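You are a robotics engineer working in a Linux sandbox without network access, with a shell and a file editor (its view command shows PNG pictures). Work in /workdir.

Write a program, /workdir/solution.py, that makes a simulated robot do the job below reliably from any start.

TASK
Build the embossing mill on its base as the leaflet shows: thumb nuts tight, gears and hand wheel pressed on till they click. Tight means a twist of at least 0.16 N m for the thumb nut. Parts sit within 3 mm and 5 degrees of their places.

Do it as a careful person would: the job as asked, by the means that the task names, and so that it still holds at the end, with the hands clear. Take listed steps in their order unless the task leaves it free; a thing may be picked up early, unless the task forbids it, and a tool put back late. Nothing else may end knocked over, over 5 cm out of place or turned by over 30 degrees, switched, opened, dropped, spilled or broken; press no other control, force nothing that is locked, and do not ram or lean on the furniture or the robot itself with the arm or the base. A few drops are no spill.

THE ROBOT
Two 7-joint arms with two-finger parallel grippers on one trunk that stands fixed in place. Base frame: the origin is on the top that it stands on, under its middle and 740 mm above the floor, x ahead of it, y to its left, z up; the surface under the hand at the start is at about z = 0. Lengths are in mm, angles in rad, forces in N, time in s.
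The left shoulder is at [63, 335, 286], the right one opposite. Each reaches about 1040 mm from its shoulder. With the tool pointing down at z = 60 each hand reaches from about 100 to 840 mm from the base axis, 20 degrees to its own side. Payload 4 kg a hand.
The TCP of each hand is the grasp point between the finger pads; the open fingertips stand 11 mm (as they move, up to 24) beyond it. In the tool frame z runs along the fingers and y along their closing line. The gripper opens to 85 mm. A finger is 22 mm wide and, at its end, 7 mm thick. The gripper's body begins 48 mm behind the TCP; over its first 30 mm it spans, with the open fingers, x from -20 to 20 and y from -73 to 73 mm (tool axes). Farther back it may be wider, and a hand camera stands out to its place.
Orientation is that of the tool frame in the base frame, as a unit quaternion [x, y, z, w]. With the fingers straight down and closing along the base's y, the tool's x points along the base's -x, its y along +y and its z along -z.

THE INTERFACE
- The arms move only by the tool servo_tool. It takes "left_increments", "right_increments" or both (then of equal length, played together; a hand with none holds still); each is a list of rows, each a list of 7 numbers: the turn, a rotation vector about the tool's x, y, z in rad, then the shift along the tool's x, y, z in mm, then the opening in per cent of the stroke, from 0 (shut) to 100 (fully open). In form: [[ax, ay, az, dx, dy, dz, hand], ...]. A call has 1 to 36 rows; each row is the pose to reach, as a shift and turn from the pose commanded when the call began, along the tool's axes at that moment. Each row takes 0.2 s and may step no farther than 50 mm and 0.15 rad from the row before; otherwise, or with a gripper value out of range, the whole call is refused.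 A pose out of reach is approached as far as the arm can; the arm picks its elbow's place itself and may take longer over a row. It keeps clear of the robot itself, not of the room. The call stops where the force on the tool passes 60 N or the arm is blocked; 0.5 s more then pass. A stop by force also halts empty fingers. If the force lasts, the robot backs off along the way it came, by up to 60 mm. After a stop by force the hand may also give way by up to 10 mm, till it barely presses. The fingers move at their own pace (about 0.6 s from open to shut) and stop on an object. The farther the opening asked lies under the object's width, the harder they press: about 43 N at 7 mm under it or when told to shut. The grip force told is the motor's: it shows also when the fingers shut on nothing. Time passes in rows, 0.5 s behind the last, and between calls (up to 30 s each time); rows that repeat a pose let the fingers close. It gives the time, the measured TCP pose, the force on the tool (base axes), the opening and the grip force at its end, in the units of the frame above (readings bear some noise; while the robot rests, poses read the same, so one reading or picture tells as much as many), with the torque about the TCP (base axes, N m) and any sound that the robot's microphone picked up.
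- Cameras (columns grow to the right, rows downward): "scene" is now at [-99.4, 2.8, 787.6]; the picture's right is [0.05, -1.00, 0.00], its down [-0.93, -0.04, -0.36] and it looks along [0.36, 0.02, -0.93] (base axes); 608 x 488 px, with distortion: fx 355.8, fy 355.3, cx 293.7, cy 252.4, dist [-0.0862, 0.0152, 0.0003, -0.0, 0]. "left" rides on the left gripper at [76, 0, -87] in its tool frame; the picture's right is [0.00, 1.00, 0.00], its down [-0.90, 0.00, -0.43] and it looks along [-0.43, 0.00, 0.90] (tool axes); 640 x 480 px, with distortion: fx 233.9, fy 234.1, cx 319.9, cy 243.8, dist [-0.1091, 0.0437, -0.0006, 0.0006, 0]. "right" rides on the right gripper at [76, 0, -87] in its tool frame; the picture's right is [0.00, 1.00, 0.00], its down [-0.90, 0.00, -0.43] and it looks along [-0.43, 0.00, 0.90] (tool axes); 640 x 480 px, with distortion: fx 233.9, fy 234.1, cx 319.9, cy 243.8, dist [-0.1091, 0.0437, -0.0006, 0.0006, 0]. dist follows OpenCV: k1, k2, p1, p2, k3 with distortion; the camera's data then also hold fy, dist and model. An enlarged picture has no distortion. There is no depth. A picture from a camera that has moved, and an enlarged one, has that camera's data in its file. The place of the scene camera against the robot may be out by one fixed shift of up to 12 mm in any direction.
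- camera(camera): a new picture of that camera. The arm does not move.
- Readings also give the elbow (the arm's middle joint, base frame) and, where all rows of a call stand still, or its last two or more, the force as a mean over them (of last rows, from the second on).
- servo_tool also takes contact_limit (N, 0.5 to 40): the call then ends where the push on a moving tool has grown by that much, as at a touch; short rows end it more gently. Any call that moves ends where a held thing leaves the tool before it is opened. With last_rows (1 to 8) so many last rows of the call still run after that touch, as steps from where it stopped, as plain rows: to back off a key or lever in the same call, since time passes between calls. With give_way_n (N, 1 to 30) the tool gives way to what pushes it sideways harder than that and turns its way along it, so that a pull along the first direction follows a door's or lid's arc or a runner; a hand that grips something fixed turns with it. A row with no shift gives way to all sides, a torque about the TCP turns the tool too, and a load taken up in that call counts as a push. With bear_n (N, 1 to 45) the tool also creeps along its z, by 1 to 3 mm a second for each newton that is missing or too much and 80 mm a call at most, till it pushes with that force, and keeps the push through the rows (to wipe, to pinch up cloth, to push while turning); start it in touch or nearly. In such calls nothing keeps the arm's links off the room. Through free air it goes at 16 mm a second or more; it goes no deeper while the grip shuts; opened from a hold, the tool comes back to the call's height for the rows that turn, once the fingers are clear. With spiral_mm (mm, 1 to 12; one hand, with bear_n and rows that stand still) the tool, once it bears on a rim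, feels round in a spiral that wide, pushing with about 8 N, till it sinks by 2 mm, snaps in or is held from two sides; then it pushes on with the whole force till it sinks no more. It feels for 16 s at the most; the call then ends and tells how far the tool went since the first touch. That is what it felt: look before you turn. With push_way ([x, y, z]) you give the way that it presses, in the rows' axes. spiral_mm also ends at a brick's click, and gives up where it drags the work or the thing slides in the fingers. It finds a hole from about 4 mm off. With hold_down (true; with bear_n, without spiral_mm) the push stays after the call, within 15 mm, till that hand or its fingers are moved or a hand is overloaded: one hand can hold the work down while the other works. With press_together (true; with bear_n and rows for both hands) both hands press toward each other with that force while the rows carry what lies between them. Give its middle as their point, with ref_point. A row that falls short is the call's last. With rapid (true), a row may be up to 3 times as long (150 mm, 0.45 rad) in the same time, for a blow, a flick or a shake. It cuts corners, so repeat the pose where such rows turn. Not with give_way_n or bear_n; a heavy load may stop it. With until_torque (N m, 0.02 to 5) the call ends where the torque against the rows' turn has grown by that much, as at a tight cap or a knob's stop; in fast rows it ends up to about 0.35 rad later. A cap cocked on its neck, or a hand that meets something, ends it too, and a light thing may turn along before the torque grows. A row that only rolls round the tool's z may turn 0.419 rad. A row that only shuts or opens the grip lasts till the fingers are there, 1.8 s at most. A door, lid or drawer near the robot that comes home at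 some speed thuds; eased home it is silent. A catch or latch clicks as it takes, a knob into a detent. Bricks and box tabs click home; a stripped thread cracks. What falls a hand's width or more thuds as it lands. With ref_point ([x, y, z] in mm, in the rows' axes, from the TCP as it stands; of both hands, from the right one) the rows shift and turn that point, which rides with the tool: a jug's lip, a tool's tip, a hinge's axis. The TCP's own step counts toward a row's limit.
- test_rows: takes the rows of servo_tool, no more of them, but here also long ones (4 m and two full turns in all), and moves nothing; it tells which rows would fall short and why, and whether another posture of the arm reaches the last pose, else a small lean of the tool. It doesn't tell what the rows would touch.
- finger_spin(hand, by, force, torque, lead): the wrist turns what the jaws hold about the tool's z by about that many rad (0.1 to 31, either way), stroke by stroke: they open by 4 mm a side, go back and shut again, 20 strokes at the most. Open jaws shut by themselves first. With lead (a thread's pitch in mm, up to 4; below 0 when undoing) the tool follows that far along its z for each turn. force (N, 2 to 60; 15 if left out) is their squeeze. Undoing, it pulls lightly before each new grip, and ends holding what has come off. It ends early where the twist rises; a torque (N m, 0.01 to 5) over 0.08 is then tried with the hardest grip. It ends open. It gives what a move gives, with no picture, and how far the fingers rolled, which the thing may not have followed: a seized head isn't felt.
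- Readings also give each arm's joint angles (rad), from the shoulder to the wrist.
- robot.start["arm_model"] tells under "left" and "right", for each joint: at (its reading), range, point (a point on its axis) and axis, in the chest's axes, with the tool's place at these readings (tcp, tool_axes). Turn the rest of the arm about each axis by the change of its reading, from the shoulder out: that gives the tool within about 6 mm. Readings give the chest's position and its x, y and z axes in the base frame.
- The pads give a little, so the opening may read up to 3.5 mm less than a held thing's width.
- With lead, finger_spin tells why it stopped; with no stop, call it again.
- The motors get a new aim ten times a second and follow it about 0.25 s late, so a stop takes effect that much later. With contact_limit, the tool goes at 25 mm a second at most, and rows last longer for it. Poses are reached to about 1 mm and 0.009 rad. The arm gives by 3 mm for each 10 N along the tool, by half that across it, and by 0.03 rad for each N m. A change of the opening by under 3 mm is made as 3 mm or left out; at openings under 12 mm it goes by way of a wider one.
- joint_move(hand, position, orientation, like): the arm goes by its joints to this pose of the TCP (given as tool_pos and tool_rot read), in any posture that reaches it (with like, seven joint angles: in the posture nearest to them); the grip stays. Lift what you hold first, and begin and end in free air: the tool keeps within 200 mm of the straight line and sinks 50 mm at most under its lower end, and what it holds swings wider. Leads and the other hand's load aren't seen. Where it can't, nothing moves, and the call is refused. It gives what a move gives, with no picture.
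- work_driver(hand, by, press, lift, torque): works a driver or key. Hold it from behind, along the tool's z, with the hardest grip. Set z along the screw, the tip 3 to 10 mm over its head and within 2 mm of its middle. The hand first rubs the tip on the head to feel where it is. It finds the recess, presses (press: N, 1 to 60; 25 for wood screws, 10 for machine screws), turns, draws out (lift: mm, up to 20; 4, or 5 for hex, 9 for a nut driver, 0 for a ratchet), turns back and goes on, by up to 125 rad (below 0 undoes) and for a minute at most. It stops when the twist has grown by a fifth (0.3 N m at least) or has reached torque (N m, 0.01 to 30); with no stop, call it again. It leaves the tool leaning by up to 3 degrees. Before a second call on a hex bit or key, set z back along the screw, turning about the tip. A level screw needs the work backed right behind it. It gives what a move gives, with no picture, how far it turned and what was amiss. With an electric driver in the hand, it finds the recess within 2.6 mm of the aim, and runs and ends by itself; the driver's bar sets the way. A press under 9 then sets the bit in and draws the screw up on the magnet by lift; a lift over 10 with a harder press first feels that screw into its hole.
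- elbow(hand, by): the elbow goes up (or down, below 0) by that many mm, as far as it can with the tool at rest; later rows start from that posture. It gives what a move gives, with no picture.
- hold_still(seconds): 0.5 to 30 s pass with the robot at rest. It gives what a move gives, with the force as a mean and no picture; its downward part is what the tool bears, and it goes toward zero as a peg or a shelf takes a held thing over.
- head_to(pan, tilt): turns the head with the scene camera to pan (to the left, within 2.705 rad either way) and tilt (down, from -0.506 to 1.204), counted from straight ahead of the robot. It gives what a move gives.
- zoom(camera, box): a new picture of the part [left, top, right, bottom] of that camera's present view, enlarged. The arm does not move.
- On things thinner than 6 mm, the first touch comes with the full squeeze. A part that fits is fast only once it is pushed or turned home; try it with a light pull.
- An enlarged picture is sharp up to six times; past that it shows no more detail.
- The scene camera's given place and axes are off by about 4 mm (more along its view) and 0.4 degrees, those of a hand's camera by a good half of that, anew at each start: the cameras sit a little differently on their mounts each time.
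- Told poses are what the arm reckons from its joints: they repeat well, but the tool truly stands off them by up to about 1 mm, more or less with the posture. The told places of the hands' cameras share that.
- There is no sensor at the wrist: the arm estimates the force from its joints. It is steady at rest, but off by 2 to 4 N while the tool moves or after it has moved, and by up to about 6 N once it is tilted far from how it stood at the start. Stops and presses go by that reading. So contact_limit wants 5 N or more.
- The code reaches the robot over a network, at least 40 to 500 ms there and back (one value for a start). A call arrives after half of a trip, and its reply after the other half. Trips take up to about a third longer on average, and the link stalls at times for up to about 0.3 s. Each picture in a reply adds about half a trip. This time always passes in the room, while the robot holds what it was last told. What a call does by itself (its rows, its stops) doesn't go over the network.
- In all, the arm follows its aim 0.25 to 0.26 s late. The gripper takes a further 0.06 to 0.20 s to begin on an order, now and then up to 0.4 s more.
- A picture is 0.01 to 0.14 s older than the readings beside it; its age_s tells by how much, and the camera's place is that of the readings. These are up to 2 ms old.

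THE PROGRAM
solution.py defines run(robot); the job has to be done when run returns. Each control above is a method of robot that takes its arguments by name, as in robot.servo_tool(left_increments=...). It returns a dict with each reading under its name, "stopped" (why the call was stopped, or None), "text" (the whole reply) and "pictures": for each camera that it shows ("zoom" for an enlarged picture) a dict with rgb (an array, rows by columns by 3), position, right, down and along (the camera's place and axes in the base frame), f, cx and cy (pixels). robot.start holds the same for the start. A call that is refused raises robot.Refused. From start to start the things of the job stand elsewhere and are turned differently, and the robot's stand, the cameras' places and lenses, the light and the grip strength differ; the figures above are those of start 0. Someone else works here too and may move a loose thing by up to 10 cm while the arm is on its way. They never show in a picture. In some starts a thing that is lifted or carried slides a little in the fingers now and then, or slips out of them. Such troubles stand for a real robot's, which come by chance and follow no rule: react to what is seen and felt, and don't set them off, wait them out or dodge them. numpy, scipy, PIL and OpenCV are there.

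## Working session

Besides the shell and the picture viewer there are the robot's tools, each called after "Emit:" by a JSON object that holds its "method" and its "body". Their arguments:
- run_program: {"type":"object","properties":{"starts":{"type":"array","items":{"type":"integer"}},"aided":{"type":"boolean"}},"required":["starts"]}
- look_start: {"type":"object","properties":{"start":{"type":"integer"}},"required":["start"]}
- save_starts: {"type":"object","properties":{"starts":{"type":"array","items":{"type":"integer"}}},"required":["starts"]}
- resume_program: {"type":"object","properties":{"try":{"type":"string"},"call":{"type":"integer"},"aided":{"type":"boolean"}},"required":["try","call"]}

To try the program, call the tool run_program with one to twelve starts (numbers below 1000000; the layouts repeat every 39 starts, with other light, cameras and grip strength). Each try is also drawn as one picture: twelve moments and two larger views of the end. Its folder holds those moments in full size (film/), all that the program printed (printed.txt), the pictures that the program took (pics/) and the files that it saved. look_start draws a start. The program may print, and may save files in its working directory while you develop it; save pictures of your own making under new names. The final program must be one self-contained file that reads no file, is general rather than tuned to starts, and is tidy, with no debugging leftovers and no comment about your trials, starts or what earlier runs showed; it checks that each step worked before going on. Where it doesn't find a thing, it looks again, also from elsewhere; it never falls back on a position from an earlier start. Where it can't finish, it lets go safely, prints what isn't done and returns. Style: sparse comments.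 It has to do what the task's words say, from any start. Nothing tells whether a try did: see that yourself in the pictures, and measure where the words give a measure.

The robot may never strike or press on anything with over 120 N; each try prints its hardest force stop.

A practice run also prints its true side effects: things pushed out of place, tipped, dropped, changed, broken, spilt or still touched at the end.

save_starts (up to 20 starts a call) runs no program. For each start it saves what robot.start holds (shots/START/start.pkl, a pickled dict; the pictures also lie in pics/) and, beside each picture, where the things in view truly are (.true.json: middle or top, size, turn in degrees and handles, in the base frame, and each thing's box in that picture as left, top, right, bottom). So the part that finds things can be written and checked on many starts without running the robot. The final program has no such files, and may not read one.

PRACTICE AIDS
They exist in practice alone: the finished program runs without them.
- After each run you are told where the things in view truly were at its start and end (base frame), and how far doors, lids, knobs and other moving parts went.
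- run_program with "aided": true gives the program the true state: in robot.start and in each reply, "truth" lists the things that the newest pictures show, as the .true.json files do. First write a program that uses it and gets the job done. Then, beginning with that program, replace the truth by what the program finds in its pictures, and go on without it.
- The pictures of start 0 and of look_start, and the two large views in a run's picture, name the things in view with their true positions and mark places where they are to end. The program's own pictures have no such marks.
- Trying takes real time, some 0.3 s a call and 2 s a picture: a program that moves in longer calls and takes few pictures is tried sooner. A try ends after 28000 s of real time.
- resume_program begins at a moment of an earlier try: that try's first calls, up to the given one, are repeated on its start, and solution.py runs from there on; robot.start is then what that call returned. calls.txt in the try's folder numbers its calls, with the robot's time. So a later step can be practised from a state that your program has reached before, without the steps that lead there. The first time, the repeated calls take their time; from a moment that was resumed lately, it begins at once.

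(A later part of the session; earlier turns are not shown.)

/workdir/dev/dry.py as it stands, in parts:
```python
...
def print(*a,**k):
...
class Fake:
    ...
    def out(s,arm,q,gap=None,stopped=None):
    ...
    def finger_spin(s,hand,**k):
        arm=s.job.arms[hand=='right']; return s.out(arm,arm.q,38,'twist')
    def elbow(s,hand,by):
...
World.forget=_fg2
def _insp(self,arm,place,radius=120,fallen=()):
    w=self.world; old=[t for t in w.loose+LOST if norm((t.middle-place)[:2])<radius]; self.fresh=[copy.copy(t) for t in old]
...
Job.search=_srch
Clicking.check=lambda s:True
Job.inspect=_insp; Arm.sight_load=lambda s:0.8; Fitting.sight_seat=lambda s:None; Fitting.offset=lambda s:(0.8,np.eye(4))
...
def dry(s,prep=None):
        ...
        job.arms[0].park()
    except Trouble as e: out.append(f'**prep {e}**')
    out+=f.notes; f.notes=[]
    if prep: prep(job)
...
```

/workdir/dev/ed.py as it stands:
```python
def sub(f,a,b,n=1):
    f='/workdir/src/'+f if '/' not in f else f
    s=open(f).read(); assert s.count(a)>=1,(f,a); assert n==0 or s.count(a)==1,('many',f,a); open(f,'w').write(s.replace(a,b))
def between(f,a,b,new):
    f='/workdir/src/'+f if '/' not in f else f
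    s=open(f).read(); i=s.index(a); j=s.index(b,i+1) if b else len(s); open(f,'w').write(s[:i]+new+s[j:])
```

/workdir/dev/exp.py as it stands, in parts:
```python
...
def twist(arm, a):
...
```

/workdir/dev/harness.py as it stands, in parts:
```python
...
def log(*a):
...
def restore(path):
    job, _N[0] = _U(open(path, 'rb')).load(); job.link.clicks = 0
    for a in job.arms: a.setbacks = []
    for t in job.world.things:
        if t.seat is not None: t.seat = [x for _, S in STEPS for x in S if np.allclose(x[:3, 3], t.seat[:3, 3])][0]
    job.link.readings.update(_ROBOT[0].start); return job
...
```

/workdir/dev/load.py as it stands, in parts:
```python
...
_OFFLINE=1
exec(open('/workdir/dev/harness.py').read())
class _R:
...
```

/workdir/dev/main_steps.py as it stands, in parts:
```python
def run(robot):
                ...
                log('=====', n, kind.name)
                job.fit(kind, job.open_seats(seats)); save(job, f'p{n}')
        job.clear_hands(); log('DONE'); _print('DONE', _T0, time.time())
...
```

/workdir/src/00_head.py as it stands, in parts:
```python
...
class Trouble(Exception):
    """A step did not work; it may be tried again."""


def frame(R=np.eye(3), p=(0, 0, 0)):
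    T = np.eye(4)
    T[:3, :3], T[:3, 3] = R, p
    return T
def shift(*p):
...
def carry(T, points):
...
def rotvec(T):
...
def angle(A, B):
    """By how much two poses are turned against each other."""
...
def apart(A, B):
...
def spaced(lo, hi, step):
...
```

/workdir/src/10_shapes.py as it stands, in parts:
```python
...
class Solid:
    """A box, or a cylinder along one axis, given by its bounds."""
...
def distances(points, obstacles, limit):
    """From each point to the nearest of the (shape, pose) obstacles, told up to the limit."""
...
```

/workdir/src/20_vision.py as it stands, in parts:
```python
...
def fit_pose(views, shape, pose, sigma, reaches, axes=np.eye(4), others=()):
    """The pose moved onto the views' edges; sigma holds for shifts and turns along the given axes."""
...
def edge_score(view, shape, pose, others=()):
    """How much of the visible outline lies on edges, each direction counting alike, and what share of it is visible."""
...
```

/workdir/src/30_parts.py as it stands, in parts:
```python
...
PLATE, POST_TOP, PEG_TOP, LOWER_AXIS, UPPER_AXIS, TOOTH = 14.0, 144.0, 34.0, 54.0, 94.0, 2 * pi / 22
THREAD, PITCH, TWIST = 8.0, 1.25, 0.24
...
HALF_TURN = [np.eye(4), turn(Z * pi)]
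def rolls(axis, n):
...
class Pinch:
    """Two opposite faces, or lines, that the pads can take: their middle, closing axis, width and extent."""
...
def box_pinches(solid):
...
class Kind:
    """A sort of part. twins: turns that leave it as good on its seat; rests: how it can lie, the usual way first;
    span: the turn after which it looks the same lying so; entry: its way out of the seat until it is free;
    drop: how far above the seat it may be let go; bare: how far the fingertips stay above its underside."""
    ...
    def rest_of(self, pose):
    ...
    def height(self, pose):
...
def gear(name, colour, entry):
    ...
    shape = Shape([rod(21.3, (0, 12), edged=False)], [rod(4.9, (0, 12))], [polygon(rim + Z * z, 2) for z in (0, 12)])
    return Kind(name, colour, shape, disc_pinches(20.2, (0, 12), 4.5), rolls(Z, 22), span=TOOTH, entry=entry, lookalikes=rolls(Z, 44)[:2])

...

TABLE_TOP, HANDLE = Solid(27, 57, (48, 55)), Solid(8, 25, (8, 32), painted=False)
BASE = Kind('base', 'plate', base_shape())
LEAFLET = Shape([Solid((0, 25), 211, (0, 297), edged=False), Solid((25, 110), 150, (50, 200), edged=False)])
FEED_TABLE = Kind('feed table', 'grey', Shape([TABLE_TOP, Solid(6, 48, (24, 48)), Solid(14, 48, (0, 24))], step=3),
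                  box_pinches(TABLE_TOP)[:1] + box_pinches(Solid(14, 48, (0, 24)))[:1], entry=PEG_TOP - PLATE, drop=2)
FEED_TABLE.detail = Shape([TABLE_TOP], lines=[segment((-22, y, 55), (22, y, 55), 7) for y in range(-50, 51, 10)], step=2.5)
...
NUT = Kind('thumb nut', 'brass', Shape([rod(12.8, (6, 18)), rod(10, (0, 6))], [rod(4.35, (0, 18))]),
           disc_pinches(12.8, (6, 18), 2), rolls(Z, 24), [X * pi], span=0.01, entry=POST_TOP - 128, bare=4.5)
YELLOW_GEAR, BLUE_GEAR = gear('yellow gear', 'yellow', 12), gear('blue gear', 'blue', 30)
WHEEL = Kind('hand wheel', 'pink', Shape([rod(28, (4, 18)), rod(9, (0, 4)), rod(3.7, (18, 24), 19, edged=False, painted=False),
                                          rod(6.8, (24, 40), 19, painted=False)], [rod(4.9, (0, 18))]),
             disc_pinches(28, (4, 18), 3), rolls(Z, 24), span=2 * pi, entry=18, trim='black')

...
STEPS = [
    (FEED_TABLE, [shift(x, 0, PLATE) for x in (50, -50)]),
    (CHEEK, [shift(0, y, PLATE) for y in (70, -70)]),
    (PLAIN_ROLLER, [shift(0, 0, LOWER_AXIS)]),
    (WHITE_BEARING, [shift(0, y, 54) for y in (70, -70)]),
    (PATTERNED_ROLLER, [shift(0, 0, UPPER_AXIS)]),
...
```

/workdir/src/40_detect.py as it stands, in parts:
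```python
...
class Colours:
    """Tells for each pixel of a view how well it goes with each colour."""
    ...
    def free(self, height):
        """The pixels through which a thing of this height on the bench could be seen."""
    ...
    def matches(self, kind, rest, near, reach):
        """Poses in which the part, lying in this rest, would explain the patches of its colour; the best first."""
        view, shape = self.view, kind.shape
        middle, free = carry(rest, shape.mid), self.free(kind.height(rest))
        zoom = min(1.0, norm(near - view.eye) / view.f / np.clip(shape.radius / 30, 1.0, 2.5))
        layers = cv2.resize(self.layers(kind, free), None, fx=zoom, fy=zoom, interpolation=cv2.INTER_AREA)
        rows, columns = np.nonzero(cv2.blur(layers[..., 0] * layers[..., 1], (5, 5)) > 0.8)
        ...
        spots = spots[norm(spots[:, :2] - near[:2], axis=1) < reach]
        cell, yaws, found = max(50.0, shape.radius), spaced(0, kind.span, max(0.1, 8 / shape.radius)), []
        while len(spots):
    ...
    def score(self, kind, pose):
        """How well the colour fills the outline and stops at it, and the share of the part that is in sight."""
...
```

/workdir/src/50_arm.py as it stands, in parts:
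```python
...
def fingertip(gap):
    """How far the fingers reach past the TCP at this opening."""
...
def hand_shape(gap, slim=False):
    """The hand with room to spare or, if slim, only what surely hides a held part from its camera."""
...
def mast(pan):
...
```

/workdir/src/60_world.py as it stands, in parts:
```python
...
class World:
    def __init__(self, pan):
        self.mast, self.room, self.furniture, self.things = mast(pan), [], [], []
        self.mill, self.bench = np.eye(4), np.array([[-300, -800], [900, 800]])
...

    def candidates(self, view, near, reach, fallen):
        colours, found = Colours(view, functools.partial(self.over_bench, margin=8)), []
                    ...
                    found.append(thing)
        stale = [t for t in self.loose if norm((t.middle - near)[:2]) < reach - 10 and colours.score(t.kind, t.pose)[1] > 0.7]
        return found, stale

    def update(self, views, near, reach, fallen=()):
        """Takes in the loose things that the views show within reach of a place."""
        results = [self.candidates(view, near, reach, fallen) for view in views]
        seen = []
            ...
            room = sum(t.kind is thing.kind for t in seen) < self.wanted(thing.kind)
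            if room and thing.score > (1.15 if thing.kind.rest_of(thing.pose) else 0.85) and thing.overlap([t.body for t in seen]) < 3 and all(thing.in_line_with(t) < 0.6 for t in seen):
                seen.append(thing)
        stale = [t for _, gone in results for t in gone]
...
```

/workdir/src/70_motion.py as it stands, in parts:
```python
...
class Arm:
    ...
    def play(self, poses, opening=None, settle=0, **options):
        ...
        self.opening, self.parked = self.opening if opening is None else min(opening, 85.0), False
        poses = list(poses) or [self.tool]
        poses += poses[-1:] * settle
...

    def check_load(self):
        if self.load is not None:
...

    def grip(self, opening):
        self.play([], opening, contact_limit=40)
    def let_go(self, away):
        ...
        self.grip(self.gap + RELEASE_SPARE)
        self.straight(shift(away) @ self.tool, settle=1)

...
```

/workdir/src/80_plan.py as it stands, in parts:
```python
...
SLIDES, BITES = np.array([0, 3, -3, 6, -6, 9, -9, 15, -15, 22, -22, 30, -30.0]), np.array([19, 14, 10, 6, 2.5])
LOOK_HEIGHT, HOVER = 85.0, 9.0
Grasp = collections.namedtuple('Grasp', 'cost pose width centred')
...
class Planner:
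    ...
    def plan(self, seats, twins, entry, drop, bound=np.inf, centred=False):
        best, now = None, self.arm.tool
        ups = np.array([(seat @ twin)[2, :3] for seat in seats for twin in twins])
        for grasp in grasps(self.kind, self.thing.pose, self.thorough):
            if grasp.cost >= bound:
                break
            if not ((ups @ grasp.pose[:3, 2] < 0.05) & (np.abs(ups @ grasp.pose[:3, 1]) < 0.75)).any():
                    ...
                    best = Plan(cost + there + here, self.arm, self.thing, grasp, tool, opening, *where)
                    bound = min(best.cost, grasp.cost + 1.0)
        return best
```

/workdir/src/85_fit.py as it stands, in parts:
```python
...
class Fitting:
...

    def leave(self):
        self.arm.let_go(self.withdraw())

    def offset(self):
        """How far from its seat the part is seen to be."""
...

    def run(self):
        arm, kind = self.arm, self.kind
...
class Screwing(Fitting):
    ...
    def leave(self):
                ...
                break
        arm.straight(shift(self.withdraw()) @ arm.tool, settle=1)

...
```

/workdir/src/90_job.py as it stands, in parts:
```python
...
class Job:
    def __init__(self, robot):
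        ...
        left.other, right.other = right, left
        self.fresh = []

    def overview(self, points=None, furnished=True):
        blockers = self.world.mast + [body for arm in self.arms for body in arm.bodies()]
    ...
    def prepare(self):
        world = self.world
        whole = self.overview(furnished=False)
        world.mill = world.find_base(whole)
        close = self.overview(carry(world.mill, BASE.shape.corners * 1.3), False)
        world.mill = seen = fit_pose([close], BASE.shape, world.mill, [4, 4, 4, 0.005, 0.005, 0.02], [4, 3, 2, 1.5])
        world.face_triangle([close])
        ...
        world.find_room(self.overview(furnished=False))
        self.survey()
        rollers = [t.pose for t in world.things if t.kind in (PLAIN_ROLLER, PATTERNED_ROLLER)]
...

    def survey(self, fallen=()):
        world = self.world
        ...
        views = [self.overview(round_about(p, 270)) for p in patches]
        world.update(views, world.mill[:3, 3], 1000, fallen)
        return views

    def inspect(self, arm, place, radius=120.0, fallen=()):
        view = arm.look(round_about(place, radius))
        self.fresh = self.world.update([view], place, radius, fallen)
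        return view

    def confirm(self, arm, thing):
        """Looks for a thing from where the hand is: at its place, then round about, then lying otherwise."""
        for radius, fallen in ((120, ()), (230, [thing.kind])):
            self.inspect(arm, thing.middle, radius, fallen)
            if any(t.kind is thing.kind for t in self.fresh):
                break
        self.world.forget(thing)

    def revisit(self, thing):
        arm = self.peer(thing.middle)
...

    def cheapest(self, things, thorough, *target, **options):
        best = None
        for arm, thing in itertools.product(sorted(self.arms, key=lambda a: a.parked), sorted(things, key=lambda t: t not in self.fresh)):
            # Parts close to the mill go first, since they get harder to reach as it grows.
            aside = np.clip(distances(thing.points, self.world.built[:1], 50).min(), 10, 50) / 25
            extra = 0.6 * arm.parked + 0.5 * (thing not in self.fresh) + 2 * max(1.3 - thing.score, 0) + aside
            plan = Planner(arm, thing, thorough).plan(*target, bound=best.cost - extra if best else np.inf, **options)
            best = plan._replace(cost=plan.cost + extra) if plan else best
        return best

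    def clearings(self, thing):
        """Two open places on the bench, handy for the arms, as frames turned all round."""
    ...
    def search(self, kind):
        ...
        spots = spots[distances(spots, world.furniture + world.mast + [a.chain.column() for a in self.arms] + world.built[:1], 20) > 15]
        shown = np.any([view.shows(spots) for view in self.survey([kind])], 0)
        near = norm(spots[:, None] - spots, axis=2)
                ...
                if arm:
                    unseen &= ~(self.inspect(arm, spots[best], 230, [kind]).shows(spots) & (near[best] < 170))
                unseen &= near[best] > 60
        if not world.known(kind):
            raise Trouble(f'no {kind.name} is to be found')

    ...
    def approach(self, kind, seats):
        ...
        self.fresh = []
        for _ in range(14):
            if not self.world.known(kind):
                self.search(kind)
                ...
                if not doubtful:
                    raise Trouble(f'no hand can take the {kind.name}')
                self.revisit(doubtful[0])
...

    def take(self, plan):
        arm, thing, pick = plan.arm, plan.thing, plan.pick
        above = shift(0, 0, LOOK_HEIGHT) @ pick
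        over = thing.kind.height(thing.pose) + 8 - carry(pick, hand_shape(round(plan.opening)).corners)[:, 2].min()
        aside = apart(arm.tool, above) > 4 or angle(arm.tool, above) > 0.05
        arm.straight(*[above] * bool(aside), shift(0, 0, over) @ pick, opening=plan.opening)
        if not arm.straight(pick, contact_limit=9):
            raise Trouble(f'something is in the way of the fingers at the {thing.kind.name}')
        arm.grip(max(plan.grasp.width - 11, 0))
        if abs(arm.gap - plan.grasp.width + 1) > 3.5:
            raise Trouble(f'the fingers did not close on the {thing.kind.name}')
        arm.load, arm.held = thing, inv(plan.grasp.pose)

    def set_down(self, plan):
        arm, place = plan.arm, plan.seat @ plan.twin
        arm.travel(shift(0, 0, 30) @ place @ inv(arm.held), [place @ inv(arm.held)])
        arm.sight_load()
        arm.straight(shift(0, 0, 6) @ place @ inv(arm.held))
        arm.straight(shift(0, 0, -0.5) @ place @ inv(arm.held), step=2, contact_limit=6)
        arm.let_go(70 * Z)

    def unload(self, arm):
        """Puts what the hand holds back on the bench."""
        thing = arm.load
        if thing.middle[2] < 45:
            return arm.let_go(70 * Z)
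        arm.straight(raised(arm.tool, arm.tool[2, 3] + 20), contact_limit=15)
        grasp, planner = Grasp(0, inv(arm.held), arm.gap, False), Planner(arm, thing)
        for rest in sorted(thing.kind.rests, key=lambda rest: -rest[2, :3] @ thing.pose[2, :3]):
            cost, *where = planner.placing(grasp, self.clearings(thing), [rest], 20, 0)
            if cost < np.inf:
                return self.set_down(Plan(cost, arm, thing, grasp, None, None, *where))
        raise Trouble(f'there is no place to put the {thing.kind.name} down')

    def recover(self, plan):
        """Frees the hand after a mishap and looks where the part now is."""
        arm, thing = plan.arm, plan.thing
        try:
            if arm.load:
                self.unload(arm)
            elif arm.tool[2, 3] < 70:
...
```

View /workdir/view/a.jpg

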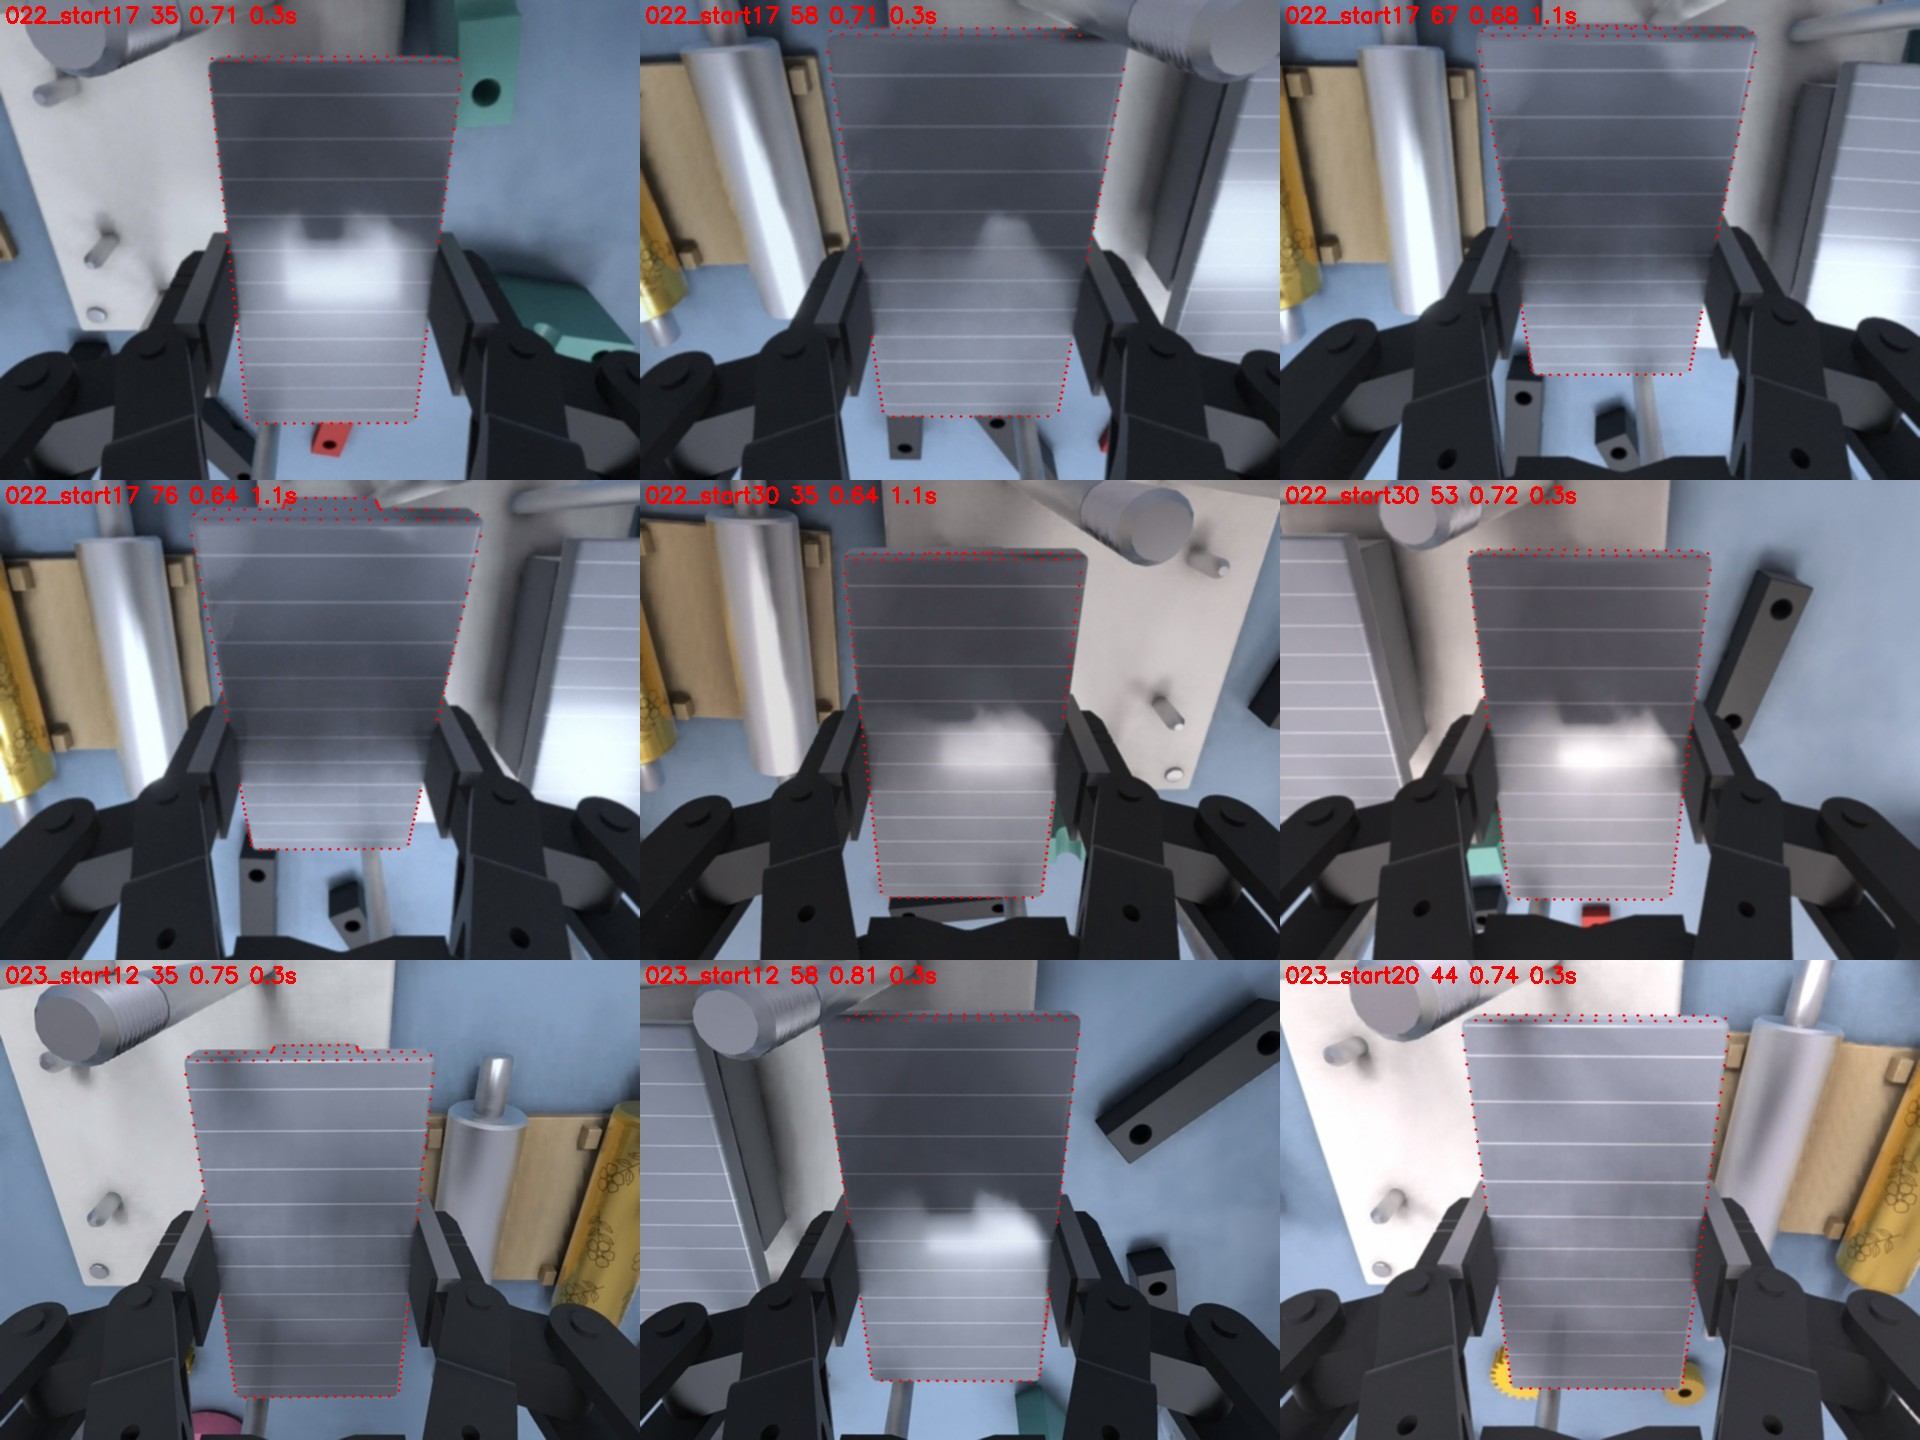

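```bash
cd /workdir; python3 - <<'EOF'
exec(open('/workdir/dev/ed.py').read())
sub('00_head.py','''    """A step did not work; it may be tried again."""
''','''    """A step did not work; it may be tried again."""


class Hopeless(Exception):
    """Every way to go on has been tried."""
''')
# rests
sub('30_parts.py','''box_pinches(TABLE_TOP)[:1] + box_pinches(Solid(14, 48, (0, 24)))[:1], entry=PEG_TOP - PLATE, drop=2)''',
'''[box_pinches(TABLE_TOP)[0], box_pinches(TABLE_FOOT)[0], Pinch(27.5 * Z, Z, 55, (14, 28, 0))],
                  rests=[X * np.arctan(48 / 9), Y * np.arctan(48 / 13), X * pi], entry=PEG_TOP - PLATE, drop=2)''')
sub('30_parts.py',"TABLE_TOP, HANDLE = Solid(27, 57, (48, 55)), Solid(8","TABLE_TOP, TABLE_FOOT, HANDLE = Solid(27, 57, (48, 55)), Solid(14, 48, (0, 24)), Solid(8")
sub('30_parts.py',"Solid(6, 48, (24, 48)), Solid(14, 48, (0, 24))]","Solid(6, 48, (24, 48)), TABLE_FOOT]")
sub('30_parts.py',"rolls(Z, 24), [X * pi], span=0.01","rolls(Z, 24), [X * pi / 2, X * pi], span=0.01")
sub('30_parts.py',"rolls(Z, 22), span=TOOTH, entry=entry, lookalikes","rolls(Z, 22), [X * pi / 2], TOOTH, entry, lookalikes")
sub('30_parts.py',"rolls(Z, 24), span=2 * pi, entry=18","rolls(Z, 24), [Y * pi / 2, Y * (pi + 0.5)], span=2 * pi, entry=18")
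sub('30_parts.py',"rests: how it can lie, the usual way first;\n    span: the turn after which it looks the same lying so;","rests: how it can lie: the usual way,\n    a quarter turn from it, the others; span: the turn after which it looks the same lying the usual way;\n   ")
sub('40_detect.py',"spaced(0, kind.span, max(0.1, 8 / shape.radius)), []","spaced(0, span, max(0.1, 8 / shape.radius)), []")
sub('40_detect.py',"""        middle, free = carry(rest, shape.mid), self.free(kind.height(rest))
""","""        middle, free = carry(rest, shape.mid), self.free(kind.height(rest))
        span = 2 * pi if kind.rest_of(rest) else kind.span
""")
sub('60_world.py',"self.mast, self.room, self.furniture, self.things = mast(pan), [], [], []","self.mast, self.room, self.furniture, self.things, self.upset = mast(pan), [], [], [], set()")
between('60_world.py','    def candidates(self','        stale = [t for t in self.loose if norm','''    def guesses(self, colours, kind, near, reach):
        """Poses worth a closer fit; a kind that has been upset may lie any way up."""
        rests = kind.rests if kind in self.upset else kind.rests[:1]
        for rest in rests:
            for _, pose in colours.matches(kind, rest, near, reach)[:self.wanted(kind) + 2]:
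                middle = shift(carry(pose, kind.shape.mid))
                yield from [middle @ T @ inv(middle) @ pose for T in HALF_TURN] if kind.rest_of(rest) else [pose @ T for T in kind.lookalikes]
        yield from (t.pose for t in self.known(kind))

    def candidates(self, view, near, reach):
        colours, found = Colours(view, functools.partial(self.over_bench, margin=8)), []
        fixed = self.furniture + self.mast[:1] + self.built
        for kind in (k for k, _ in STEPS if self.wanted(k)):
            for guess in self.guesses(colours, kind, near, reach):
                if norm((carry(guess, kind.shape.mid) - near)[:2]) > reach or np.less(colours.score(kind, guess), (0.15, 0.3)).any():
                    continue
                poses = [lying([view], kind, guess, 4)]
                if kind in self.upset and reach < 300:
                    poses.append(fit_pose([view], kind.shape, poses[0], [4, 4, 4, 0.1, 0.1, 0.1], [6, 5, 4, 3, 2.5, 2, 1.5, 1, 0.7]))
                for askew, pose in enumerate(poses):
                    thing = Thing(kind, pose, view.eye)
                    (colour, share), (edges, _) = colours.score(kind, pose), edge_score(view, *thing.body)
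                    thing.score = (colour + edges) * min(1, 0.4 + 0.7 * share) - 0.2 * askew - 0.03 * (kind.rest_of(pose) > 0)
                    if colour > 0.3 and edges > 0.3 and thing.overlap(fixed) < 4.4 and thing.points[:, 2].min() > -3:
                        found.append(thing)
''')
sub('60_world.py',"def update(self, views, near, reach, fallen=()):","def update(self, views, near, reach):")
sub('60_world.py',"self.candidates(view, near, reach, fallen)","self.candidates(view, near, reach)")
sub('60_world.py',"""            if room and thing.score > (1.15 if thing.kind.rest_of(thing.pose) else 0.85) and thing.overlap([t.body for t in seen]) < 3 and all(thing.in_line_with(t) < 0.6 for t in seen):
""","""            clear = thing.score > (1.1 if thing.kind.rest_of(thing.pose) else 0.85)
            if room and clear and thing.overlap([t.body for t in seen]) < 3 and all(thing.in_line_with(t) < 0.6 for t in seen):
""")
# planner
sub('80_plan.py',"LOOK_HEIGHT, HOVER = 85.0, 9.0","LOOK_HEIGHT, HOVER = 85.0, 18.0")
sub('80_plan.py',"        best, now = None, self.arm.tool\n","        best, now, enough = None, self.arm.tool, np.inf\n")
sub('80_plan.py',"            if grasp.cost >= bound:\n","            if grasp.cost >= min(bound, enough):\n")
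sub('80_plan.py',"bound = min(best.cost, grasp.cost + 1.0)","bound, enough = best.cost, min(enough, grasp.cost + 0.5)")
# job
sub('90_job.py',"def survey(self, fallen=()):","def survey(self):")
sub('90_job.py',"1000, fallen)","1000)")
sub('90_job.py',"def inspect(self, arm, place, radius=120.0, fallen=()):","def inspect(self, arm, place, radius):")
sub('90_job.py',"place, radius, fallen)","place, radius)")
between('90_job.py','    def confirm(self','    def revisit','''    def confirm(self, arm, thing):
        """Looks for a thing from where the hand is: at its place, then round about and lying otherwise."""
        self.inspect(arm, thing.middle, 120)
        if not any(t.kind is thing.kind and t.score > 1.15 and norm(t.middle - thing.middle) < 25 for t in self.fresh):
            self.world.upset.add(thing.kind)
            self.inspect(arm, thing.middle, 230)
        self.world.forget(thing)

''')
sub('90_job.py',"self.survey([kind])","self.survey()")
sub('90_job.py',"230, [kind]).shows","230).shows")
sub('90_job.py',"""        world = self.world
        for arm in self.arms:
            arm.park()
        spots""","""        world = self.world
        world.upset.add(kind)
        for arm in self.arms:
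            arm.park()
        spots""")
sub('90_job.py',"raise Trouble(f'no {kind.name} is to be found')","raise Hopeless(f'no {kind.name} is to be found')")
sub('90_job.py',"raise Trouble(f'no hand can take the {kind.name}')","raise Hopeless(f'no hand can take the {kind.name}')")
between('90_job.py','    def cheapest(self','    def clearings','''    def cheapest(self, things, thorough, *target, **options):
        best = None
        for arm, thing in itertools.product(sorted(self.arms, key=lambda a: a.parked), sorted(things, key=lambda t: t not in self.fresh)):
            # Parts close to the mill go first, since they get harder to reach as it grows.
            aside = np.clip(distances(thing.points, self.world.built[:1], 50).min(), 10, 50) / 25
            extra = 0.6 * arm.parked + 1.2 * (arm.parked or thing not in self.fresh) + 2 * max(1.3 - thing.score, 0) + aside
            plan = Planner(arm, thing, thorough).plan(*target, bound=best.cost - extra if best else np.inf, **options)
            best = plan._replace(cost=plan.cost + extra) if plan else best
        return best

''')
sub('90_job.py',"extra = 0.6 * arm.parked + 1.2 * (arm.parked or thing not in self.fresh)","extra = 0.6 * arm.parked + 1.2 * (arm.parked or thing not in self.fresh)")
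between('90_job.py','    def take(self',None,'''    def take(self, plan):
        arm, thing, pick = plan.arm, plan.thing, plan.pick
        above = shift(0, 0, LOOK_HEIGHT) @ pick
        over = thing.kind.height(thing.pose) + 8 - carry(pick, hand_shape(round(plan.opening)).corners)[:, 2].min()
        aside = apart(arm.tool, above) > 4 or angle(arm.tool, above) > 0.05
        arm.straight(*[above] * bool(aside), shift(0, 0, over) @ pick, opening=plan.opening)
        if not arm.straight(pick, contact_limit=9):
            raise Trouble(f'something is in the way of the fingers at the {thing.kind.name}')
        arm.grip(max(plan.grasp.width - 11, 0))
        if abs(arm.gap - plan.grasp.width + 1) > 3.5:
            raise Trouble(f'the fingers did not close on the {thing.kind.name}')
        arm.load, arm.held = thing, inv(plan.grasp.pose)
        if arm.sight_load() < 0.4 and not arm.setbacks:
            arm.load = None
            raise Trouble(f'the {thing.kind.name} is not where the fingers expected it')

    def set_down(self, plan):
        arm, place = plan.arm, plan.seat @ plan.twin
        arm.travel(shift(0, 0, 30) @ place @ inv(arm.held), [place @ inv(arm.held)])
        arm.sight_load()
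        arm.straight(shift(0, 0, 10) @ place @ inv(arm.held))
        arm.straight(shift(0, 0, -1.5) @ place @ inv(arm.held), step=2, contact_limit=6)
        arm.let_go(70 * Z)

    def unload(self, arm):
        """Puts what the hand holds back on the bench."""
        thing = arm.load
        if thing.points[:, 2].min() < 10 and thing.overlap(self.world.built) < 0:
            return arm.let_go(70 * Z)
        arm.sight_load()
        grasp, planner = Grasp(0, inv(arm.held), arm.gap, False), Planner(arm, thing)
        for rest in sorted(thing.kind.rests, key=lambda rest: -rest[2, :3] @ thing.pose[2, :3] - (rest is thing.kind.rests[0])):
            cost, *where = planner.placing(grasp, self.clearings(thing), [rest @ T for T in thing.kind.twins[:4]], 20, 6)
            if cost < np.inf:
                return self.set_down(Plan(cost, arm, thing, grasp, None, None, *where))
        raise Trouble(f'there is no place to put the {thing.kind.name} down')

    def recover(self, plan):
        """Frees the hand after a mishap and looks where the part now is."""
        arm, thing = plan.arm, plan.thing
        self.world.upset.add(thing.kind)
        if arm.load:
            self.unload(arm)
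        elif arm.room([arm.tool], arm.gap) < TRAVEL_ROOM or arm.tool[2, 3] < 90:
            arm.grip(max(arm.opening, plan.opening))
            arm.straight(shift(0, 0, 70) @ arm.tool, contact_limit=20)
        thing.pose = shift(0, 0, 15 - thing.middle[2]) @ thing.pose
        self.revisit(thing)

    def fit(self, kind, seats):
        """Brings one part of the kind onto one of the seats; tells whether it was found to sit right."""
        plan = None
        for arm in self.arms:
            arm.setbacks = []
        for _ in range(16):
            try:
                if plan:
                    self.recover(plan)
                    plan = None
                plan, seat = self.approach(kind, seats)
                self.take(plan)
                if seat is not None:
                    return FITTINGS.get(kind, Fitting)(plan, seat).run()
                self.set_down(plan)
                plan = None
            except Trouble as trouble:
                print(f'{trouble}; trying again')
                if plan and plan.thing.seat is not None:
                    return False
                if plan and not isinstance(trouble, Slipped):
                    plan.arm.setbacks.append(plan.seat @ plan.twin @ plan.grasp.pose if plan.arm.load else plan.pick)
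        raise Hopeless(f'the {kind.name} could not be fitted')

    def open_seats(self, seats):
        return [s for s in seats if not any(t.seat is s for t in self.world.things)]

    def build(self):
        self.prepare()
        for kind, seats in STEPS:
            for _ in seats:
                if not self.fit(kind, self.open_seats(seats)):
                    self.doubts.append(kind.name)

    def clear_hands(self):
        for arm in self.arms:
            try:
                if arm.load:
                    self.unload(arm)
                arm.park()
            except Trouble as trouble:
                print(trouble)


def run(robot):
    job = Job(robot)
    try:
        job.build()
    except (Trouble, Hopeless) as trouble:
        print(f'Stopped: {trouble}.')
    job.clear_hands()
    missing = [f'{len(job.open_seats(seats))} x {kind.name}' for kind, seats in STEPS if job.open_seats(seats)]
    for heading, names in (('Not fitted', missing), ('Not found to be fully home', job.doubts)):
        if names:
            print(f'{heading}: {", ".join(names)}.')
    if not missing and not job.doubts:
        print('The mill is built.')
''')
sub('90_job.py',"        self.fresh = []\n\n    def overview","        self.fresh, self.doubts = [], []\n\n    def overview")
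sub('90_job.py',"        for _ in range(14):\n            if not self.world.known","        for _ in range(10):\n            if not self.world.known")

between('85_fit.py','    def run(self):',None,'''    def adapt(self):
        """Fits the plan to how the part really sits in the fingers."""
        plan, grasp = self.plan, self.plan.grasp._replace(pose=inv(self.arm.held))
        if apart(grasp.pose, plan.grasp.pose) > 2.5 or angle(grasp.pose, plan.grasp.pose) > 0.05:
            twins = [T for T in self.kind.twins if angle(T, plan.twin) < 0.4]
            cost, _, twin, release = Planner(self.arm, self.thing).placing(grasp, [plan.seat], twins, self.kind.entry, self.kind.drop + 3)
            if cost == np.inf:
                raise Trouble(f'the {self.kind.name} has slid too far in the fingers')
            self.plan = plan._replace(grasp=grasp, twin=twin, release=release)

    def insert(self):
        arm, kind = self.arm, self.kind
        self.adapt()
        arm.travel(self.tool_at(kind.entry + HOVER), [self.tool_at(self.plan.release)])
        for _ in range(3):
            arm.sight_load()
            self.adapt()
            self.sight_seat()
            arm.straight(self.tool_at(kind.entry + HOVER), self.tool_at(kind.entry + 5), settle=1)
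            try:
                if self.enter():
                    return
            except Slipped:
                if self.height > kind.entry - 6:
                    raise
                return
            arm.reach(shift(self.withdraw()) @ arm.tool)
        raise Trouble(f'the {kind.name} does not go onto its seat')

    def run(self):
        self.insert()
        self.thing.seat = self.seat
        self.thing.pose = self.world.mill @ self.seat @ self.plan.twin
        self.arm.load = None
        return self.finish()

    def finish(self):
        self.arm.let_go(self.withdraw())
        self.offset()
        return True


class Screwing(Fitting):
    def enter(self):
        return self.advance(THREAD - 3, THREAD + 3, 3, 6)

    def spin(self, by):
        """Turns the nut on; tells whether it met the twist."""
        reply = self.arm.link('finger_spin', hand=self.arm.side, by=by, lead=PITCH, torque=TWIST)
        self.arm.opening = self.arm.gap
        return 'twist' in str(reply['stopped'])

    def finish(self):
        arm, tight = self.arm, False
        arm.press(-self.axis, 5)
        for _ in range(9):
            tight = self.spin(4 * pi) and self.spin(pi / 2)
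            if tight:
                break
        arm.reach(shift(self.withdraw()) @ arm.tool)
        self.offset()
        return tight


class Clicking(Fitting):
    """The grip only slides the part on; the fingertips then push on its face till it clicks."""

    def enter(self):
        self.clicks = self.arm.link.clicks
        return self.advance(0, 5, 4, 8)

    @property
    def clicked(self):
        return self.arm.link.clicks > self.clicks

    def pushes(self):
        """Openings and tool poses, turned as the tool is, that bring the fingertips near the middle of the face; the best first."""
        turned, face, found = frame(self.arm.tool[:3, :3]), self.kind.shape.solids[0].hi[2], []
        obstacles = self.arm.obstacles()
        for gap, x, y in itertools.product((16, 24, 0), (0, 3, -3, 6, -6), (0, 3, -3, 6, -6)):
            tips = carry(turned, [(side, 0, fingertip(gap)) for side in (-11, 11)])
            leading = np.average(tips, 0, np.exp(-tips @ self.axis))
            aside = np.cross(self.axis, np.cross(carry(turned, (x, y, 0)), self.axis))
            pose = shift(carry(self.place, (face + 3.5) * Z) - leading + aside) @ turned
            room, lowest = sweep_room(hand_shape(gap).skin, [shift(self.axis * h) @ pose for h in (0, 6, 12, 20, 28)], obstacles, 5)
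            if room > 1 and lowest > 1:
                found.append((np.hypot(x, y) / 3 + 3 * max(2.2 - room, 0) + 0.02 * abs(gap - 16), gap, pose))
        return [f[1:] for f in sorted(found, key=lambda f: f[0])]

    def push(self, gap, pose):
        arm = self.arm
        clear = shift(self.axis * (max(self.kind.shape.box.hi[2], self.kind.entry) - 6)) @ pose

        def back():
            return shift(self.axis * max((clear - arm.tool)[:3, 3] @ self.axis, 0)) @ arm.tool

        arm.straight(back(), clear)
        arm.grip(gap)
        arm.straight(shift(self.axis * -2) @ pose, step=5, contact_limit=7)
        for force in (24, 35, 45):
            if not self.clicked:
                arm.press(-self.axis, force)
        if not self.clicked:
            arm.straight(shift(self.axis * -3) @ arm.tool, step=0.5, settle=2, contact_limit=10)
        arm.reach(back())

    def finish(self):
        self.arm.let_go(self.withdraw())
        for gap, pose in self.pushes()[:6:2]:
            if not self.clicked:
                self.push(gap, pose)
        self.offset()
        return self.clicked


FITTINGS = {NUT: Screwing, YELLOW_GEAR: Clicking, BLUE_GEAR: Clicking, WHEEL: Clicking}
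''')
sub('85_fit.py','''    def leave(self):
        self.arm.let_go(self.withdraw())

''','')
sub('70_motion.py','''    def grip(self, opening):''','''    def reach(self, goal):
        """Goes straight to the goal, going on after a stop for something that was let go of."""
        try:
            self.straight(goal, settle=1)
        except Slipped:
            raise
        except Trouble:
            self.straight(goal, settle=1)

    def grip(self, opening):''')
sub('70_motion.py',"        self.straight(shift(away) @ self.tool, settle=1)","        self.reach(shift(away) @ self.tool)")
EOF
dev/l 026 10000 260 | grep -B3 -A3 -i "left the" | head -30; dev/l 023_start3 10000 400 | grep -A14 "243 .*sight_load"
```

```text
[317 771s r208] sv right 3 {'bear_n': 35, 'push_way': ([ 0.17, -0. , 0.99])} [293.1, -106.6, 90.9] gap 14.9 F [0.1, -34.1, 8.8] err [ 0. 0. 0. -0. -0. -0.] HEARD snap
[317 771s r208] text:  heard: snap
[317 771s r208] pressed 1.3 moment [-0.35 -0.06 0.6 ]
[318 773s r223] sv right 2 {'cl': 40} [292.2, -108.7, 91.9] gap 16.1 F [3.9, 2.8, 3.0] err [ 0. 0. 0. 0. -0. 0.] STOP stopped in row 2 (right hand): the held thing left the tool; the commanded pose is now the measured one 
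[318 773s r223] text:  stopped in row 2 (right hand): the held thing left the tool; the commanded pose is now the measured one
[318 773s r223] =====
[318 773s r234] choose ('blue gear', 'right', 3.25, 'grasp', ([ -0.9 , -3.34, 25.66, -104.61, 136.33, 9.14]), 'tilt', 10, 'open', 56.4, 'rel', 0.0, ([ 0., -83., 54.])) (10.6s)
[319 790s r253] sv right 32 {} [331.0, -130.9, 110.6] gap 56.1 F [1.3, 1.5, -0.1] err [ 0.1 -0.3 -0.2 0.2 0.2 0. ] 
--
[335 825s r373] sv right 3 {'bear_n': 35, 'push_way': ([ 0.18, -0. , 0.98])} [294.3, -106.5, 48.4] gap 23.6 F [0.3, -34.0, 8.8] err [0. 0. 0. 0. 0. 0.] HEARD snap
[335 825s r373] text:  heard: snap
[335 825s r373] pressed 0.7 moment [-0.17 0. 0.91]
[336 827s r389] sv right 2 {'cl': 40} [294.0, -116.9, 48.4] gap 23.9 F [4.5, 3.3, 3.3] err [ 0. 0. 0. 0. -0. -0.] STOP stopped in row 1 (right hand): the held thing left the tool; the commanded pose is now the measured one 
[336 827s r389] text:  stopped in row 1 (right hand): the held thing left the tool; the commanded pose is now the measured one
[336 827s r389] =====
[336 827s r389] Traceback (most recent call last):
 File "solution.py", line 1790, in run
[243 479s r1075] sight_load 0.94 moved [-0.71 0. 0.48] [-0.01 0.41 -0. ] at [-0.7 0.07 20.42]
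[244 479s r1076] sight_seat (([ 0.33, 0.45, 0.08, 0.02, -0. , -0.1 ]), 'part', ([ 0.65, 0.45, 24.68, -0.08, 0.02, -0.07])) (1.1s)
[245 481s r1079] sv left 2 {} [267.9, 77.8, 177.9] gap 25.1 F [-0.1, -0.7, -0.8] err [-0.4 0.1 0.1 0.2 -0.1 -0.1] 
[246 483s r1084] sv left 6 {'cl': 6} [268.2, 78.9, 164.4] gap 25.1 F [-0.2, -0.8, -0.6] err [0. 0. 0. 0. 0. 0.] STOP stopped in row 6 (left hand): CONTACT
[246 483s r1084] advance (True, (5.0, 11.0, 3, 6), 'part', ([-0.03, 0.58, 6.98, -0.08, 0.02, -0.07])) (5.2s)
[247 484s r1087] sv left 3 {'bear_n': 5, 'push_way': ([ 0.01, -0. , 1. ])} [268.2, 78.9, 164.3] gap 25.1 F [-2.8, 2.5, 7.4] err [ 0. 0. 0. -0. 0. 0.] 
[247 484s r1087] text: left joints allow a turn about the tool's z of: [3.84, -5.236]
[247 484s r1087] pressed 0.1 moment [0.04 0.16 0.09]
[248 534s r1180] finger_spin left 0 {'by': 12.566370614359172, 'lead': 1.25, 'torque': 0.24} [267.9, 80.4, 161.5] gap 38.1 F [-0.9, -1.5, -0.9] err [ 0. 0. 0. -0. 0. -0.] 
[248 534s r1180] text: fingers rolled: 12.566 | strokes: 5
[249 592s r1273] finger_spin left 0 {'by': 12.566370614359172, 'lead': 1.25, 'torque': 0.24} [267.7, 79.6, 159.2] gap 38.4 F [0.6, -0.8, -0.5] err [ 0. 0. 0. 0. -0. -0.] 
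[249 592s r1273] text: fingers rolled: 12.566 | strokes: 5
[250 658s r1388] finger_spin left 0 {'by': 12.566370614359172, 'lead': 1.25, 'torque': 0.24} [268.1, 79.9, 156.4] gap 38.4 F [0.0, -0.9, 0.0] err [ 0. 0. 0. -0. -0. -0.] STOP the twist at the wrist rose to the torque asked for 
[250 658s r1388] text: fingers rolled: 11.956 | strokes: 6 | stopped: the twist at the wrist rose to the torque asked for
[251 659s r1389] sv left 2 {} [267.9, 79.5, 182.8] gap 38.1 F [-0.6, -0.7, -0.4] err [-0.2 -0.4 0.4 -0.1 -0.1 -0. ] 
```

```bash
cd /workdir; python3 - <<'EOF'
exec(open('/workdir/dev/ed.py').read())
between('70_motion.py','    def reach(self, goal):','    def grip(self','')
sub('70_motion.py',"        self.reach(shift(away) @ self.tool)","        self.straight(shift(away) @ self.tool, settle=1)")
sub('85_fit.py',"arm.reach(shift(self.withdraw()) @ arm.tool)","arm.straight(shift(self.withdraw()) @ arm.tool, settle=1)",0)
sub('85_fit.py',"arm.reach(back())","arm.straight(back(), settle=1)")
between('70_motion.py',"        poses = list(poses) or [self.tool]","    def check_load",'''        ahead = list(poses) or [self.tool]
        goal = ahead[-1]
        ahead += [goal] * settle
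        while ahead:
            batch, ahead = ahead[:36], ahead[36:]
            steps = [inv(self.tool) @ T for T in batch]
            rows = [np.r_[rotvec(T), T[:3, 3], max(self.opening, 0) / 0.85] for T in steps]
            stopped = self.link('servo_tool', **{f'{self.side}_increments': rows}, **options)['stopped']
            self.check_load()
            if self.load is None and 'left the tool' in str(stopped):
                # What the fingertips only pushed on counts as held, so its parting ends the call.
                rest = batch[int(np.argmin([apart(self.tool, T) + 300 * angle(self.tool, T) for T in batch])):] + ahead
                ahead, stopped = line(self.tool, rest[0]) + rest[1:], None
            elif stopped:
                break
        reached = apart(self.tool, goal) < 4 and angle(self.tool, goal) < 0.04
        if not reached and not options and (stopped or not self.straight(goal, settle=1, contact_limit=20)):
            raise Trouble(f'the {self.side} arm fell short: {stopped}')
        return reached and not stopped

''')
sub('dev/dry.py',"def _insp(self,arm,place,radius=120,fallen=()):","def _insp(self,arm,place,radius=120):")
sub('dev/dry.py',"Clicking.check=lambda s:True","Clicking.pushes=lambda s:[]")
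sub('dev/dry.py',"            except Trouble as e:\n                w.things","            except (Trouble,Hopeless) as e:\n                w.things")
sub('dev/dry.py',"return s.out(arm,arm.q,38,'twist')","return s.out(arm,arm.q,38,'twist')")
sub('dev/harness.py',"    for a in job.arms: a.setbacks = []\n","    for a in job.arms: a.setbacks = []\n    job.world.upset = set(); job.doubts = []\n")
sub('dev/main_steps.py',"job.fit(kind, job.open_seats(seats)); save","log('RESULT', job.fit(kind, job.open_seats(seats))); save")
EOF
export OMP_NUM_THREADS=1; (timeout 560 python3 dev/dry.py 17 0 1 > /tmp/a.txt 2>&1 &  timeout 560 python3 dev/dry.py 2 4 6 > /tmp/b.txt 2>&1; wait); cat /tmp/a.txt /tmp/b.txt
```

```text
17 92s 408sim c4 c4 feed:l feed:l side:l side:lt45r8(14s) plai:lr21 whit:l whit:lt20 patt:l blac:lr10 blac:lr10 pres:r pres:rt10 top:r thum:r thum:r thum:l thum:r+[left hand has no room,left hand has no room,right hand has no room](27s) yell:rt86 blue:rt80(12s) hand:rt80
2 123s 402sim c4 c4 feed:r feed:rt10 side:r side:l plai:lr21(17s) whit:r whit:r patt:r blac:rr10 blac:rt10r12 pres:r pres:r top:r thum:r thum:r thum:r+(37s) thum:r+(9s) yell:rt80(10s) blue:rt61(22s) hand:rt76
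4 61s 397sim c4 c4 feed:r feed:r side:r side:l plai:lr21(11s) whit:l whit:r patt:r blac:lr10 blac:lt29r11 pres:l pres:rt20 top:r thum:r thum:r thum:r thum:r yell:rt90(11s) blue:rt80(10s) hand:rt65
6 191s 438sim c4 c4 feed:r feed:l side:l side:l plai:lr18 whit:l whit:lt20(17s) patt:lt10 blac:lr10 blac:rr10 pres:r pres:r top:r thum:r thum:r thum:r thum:r+(57s) yell:rt90 blue:rt74+(76s) hand:rt76
```

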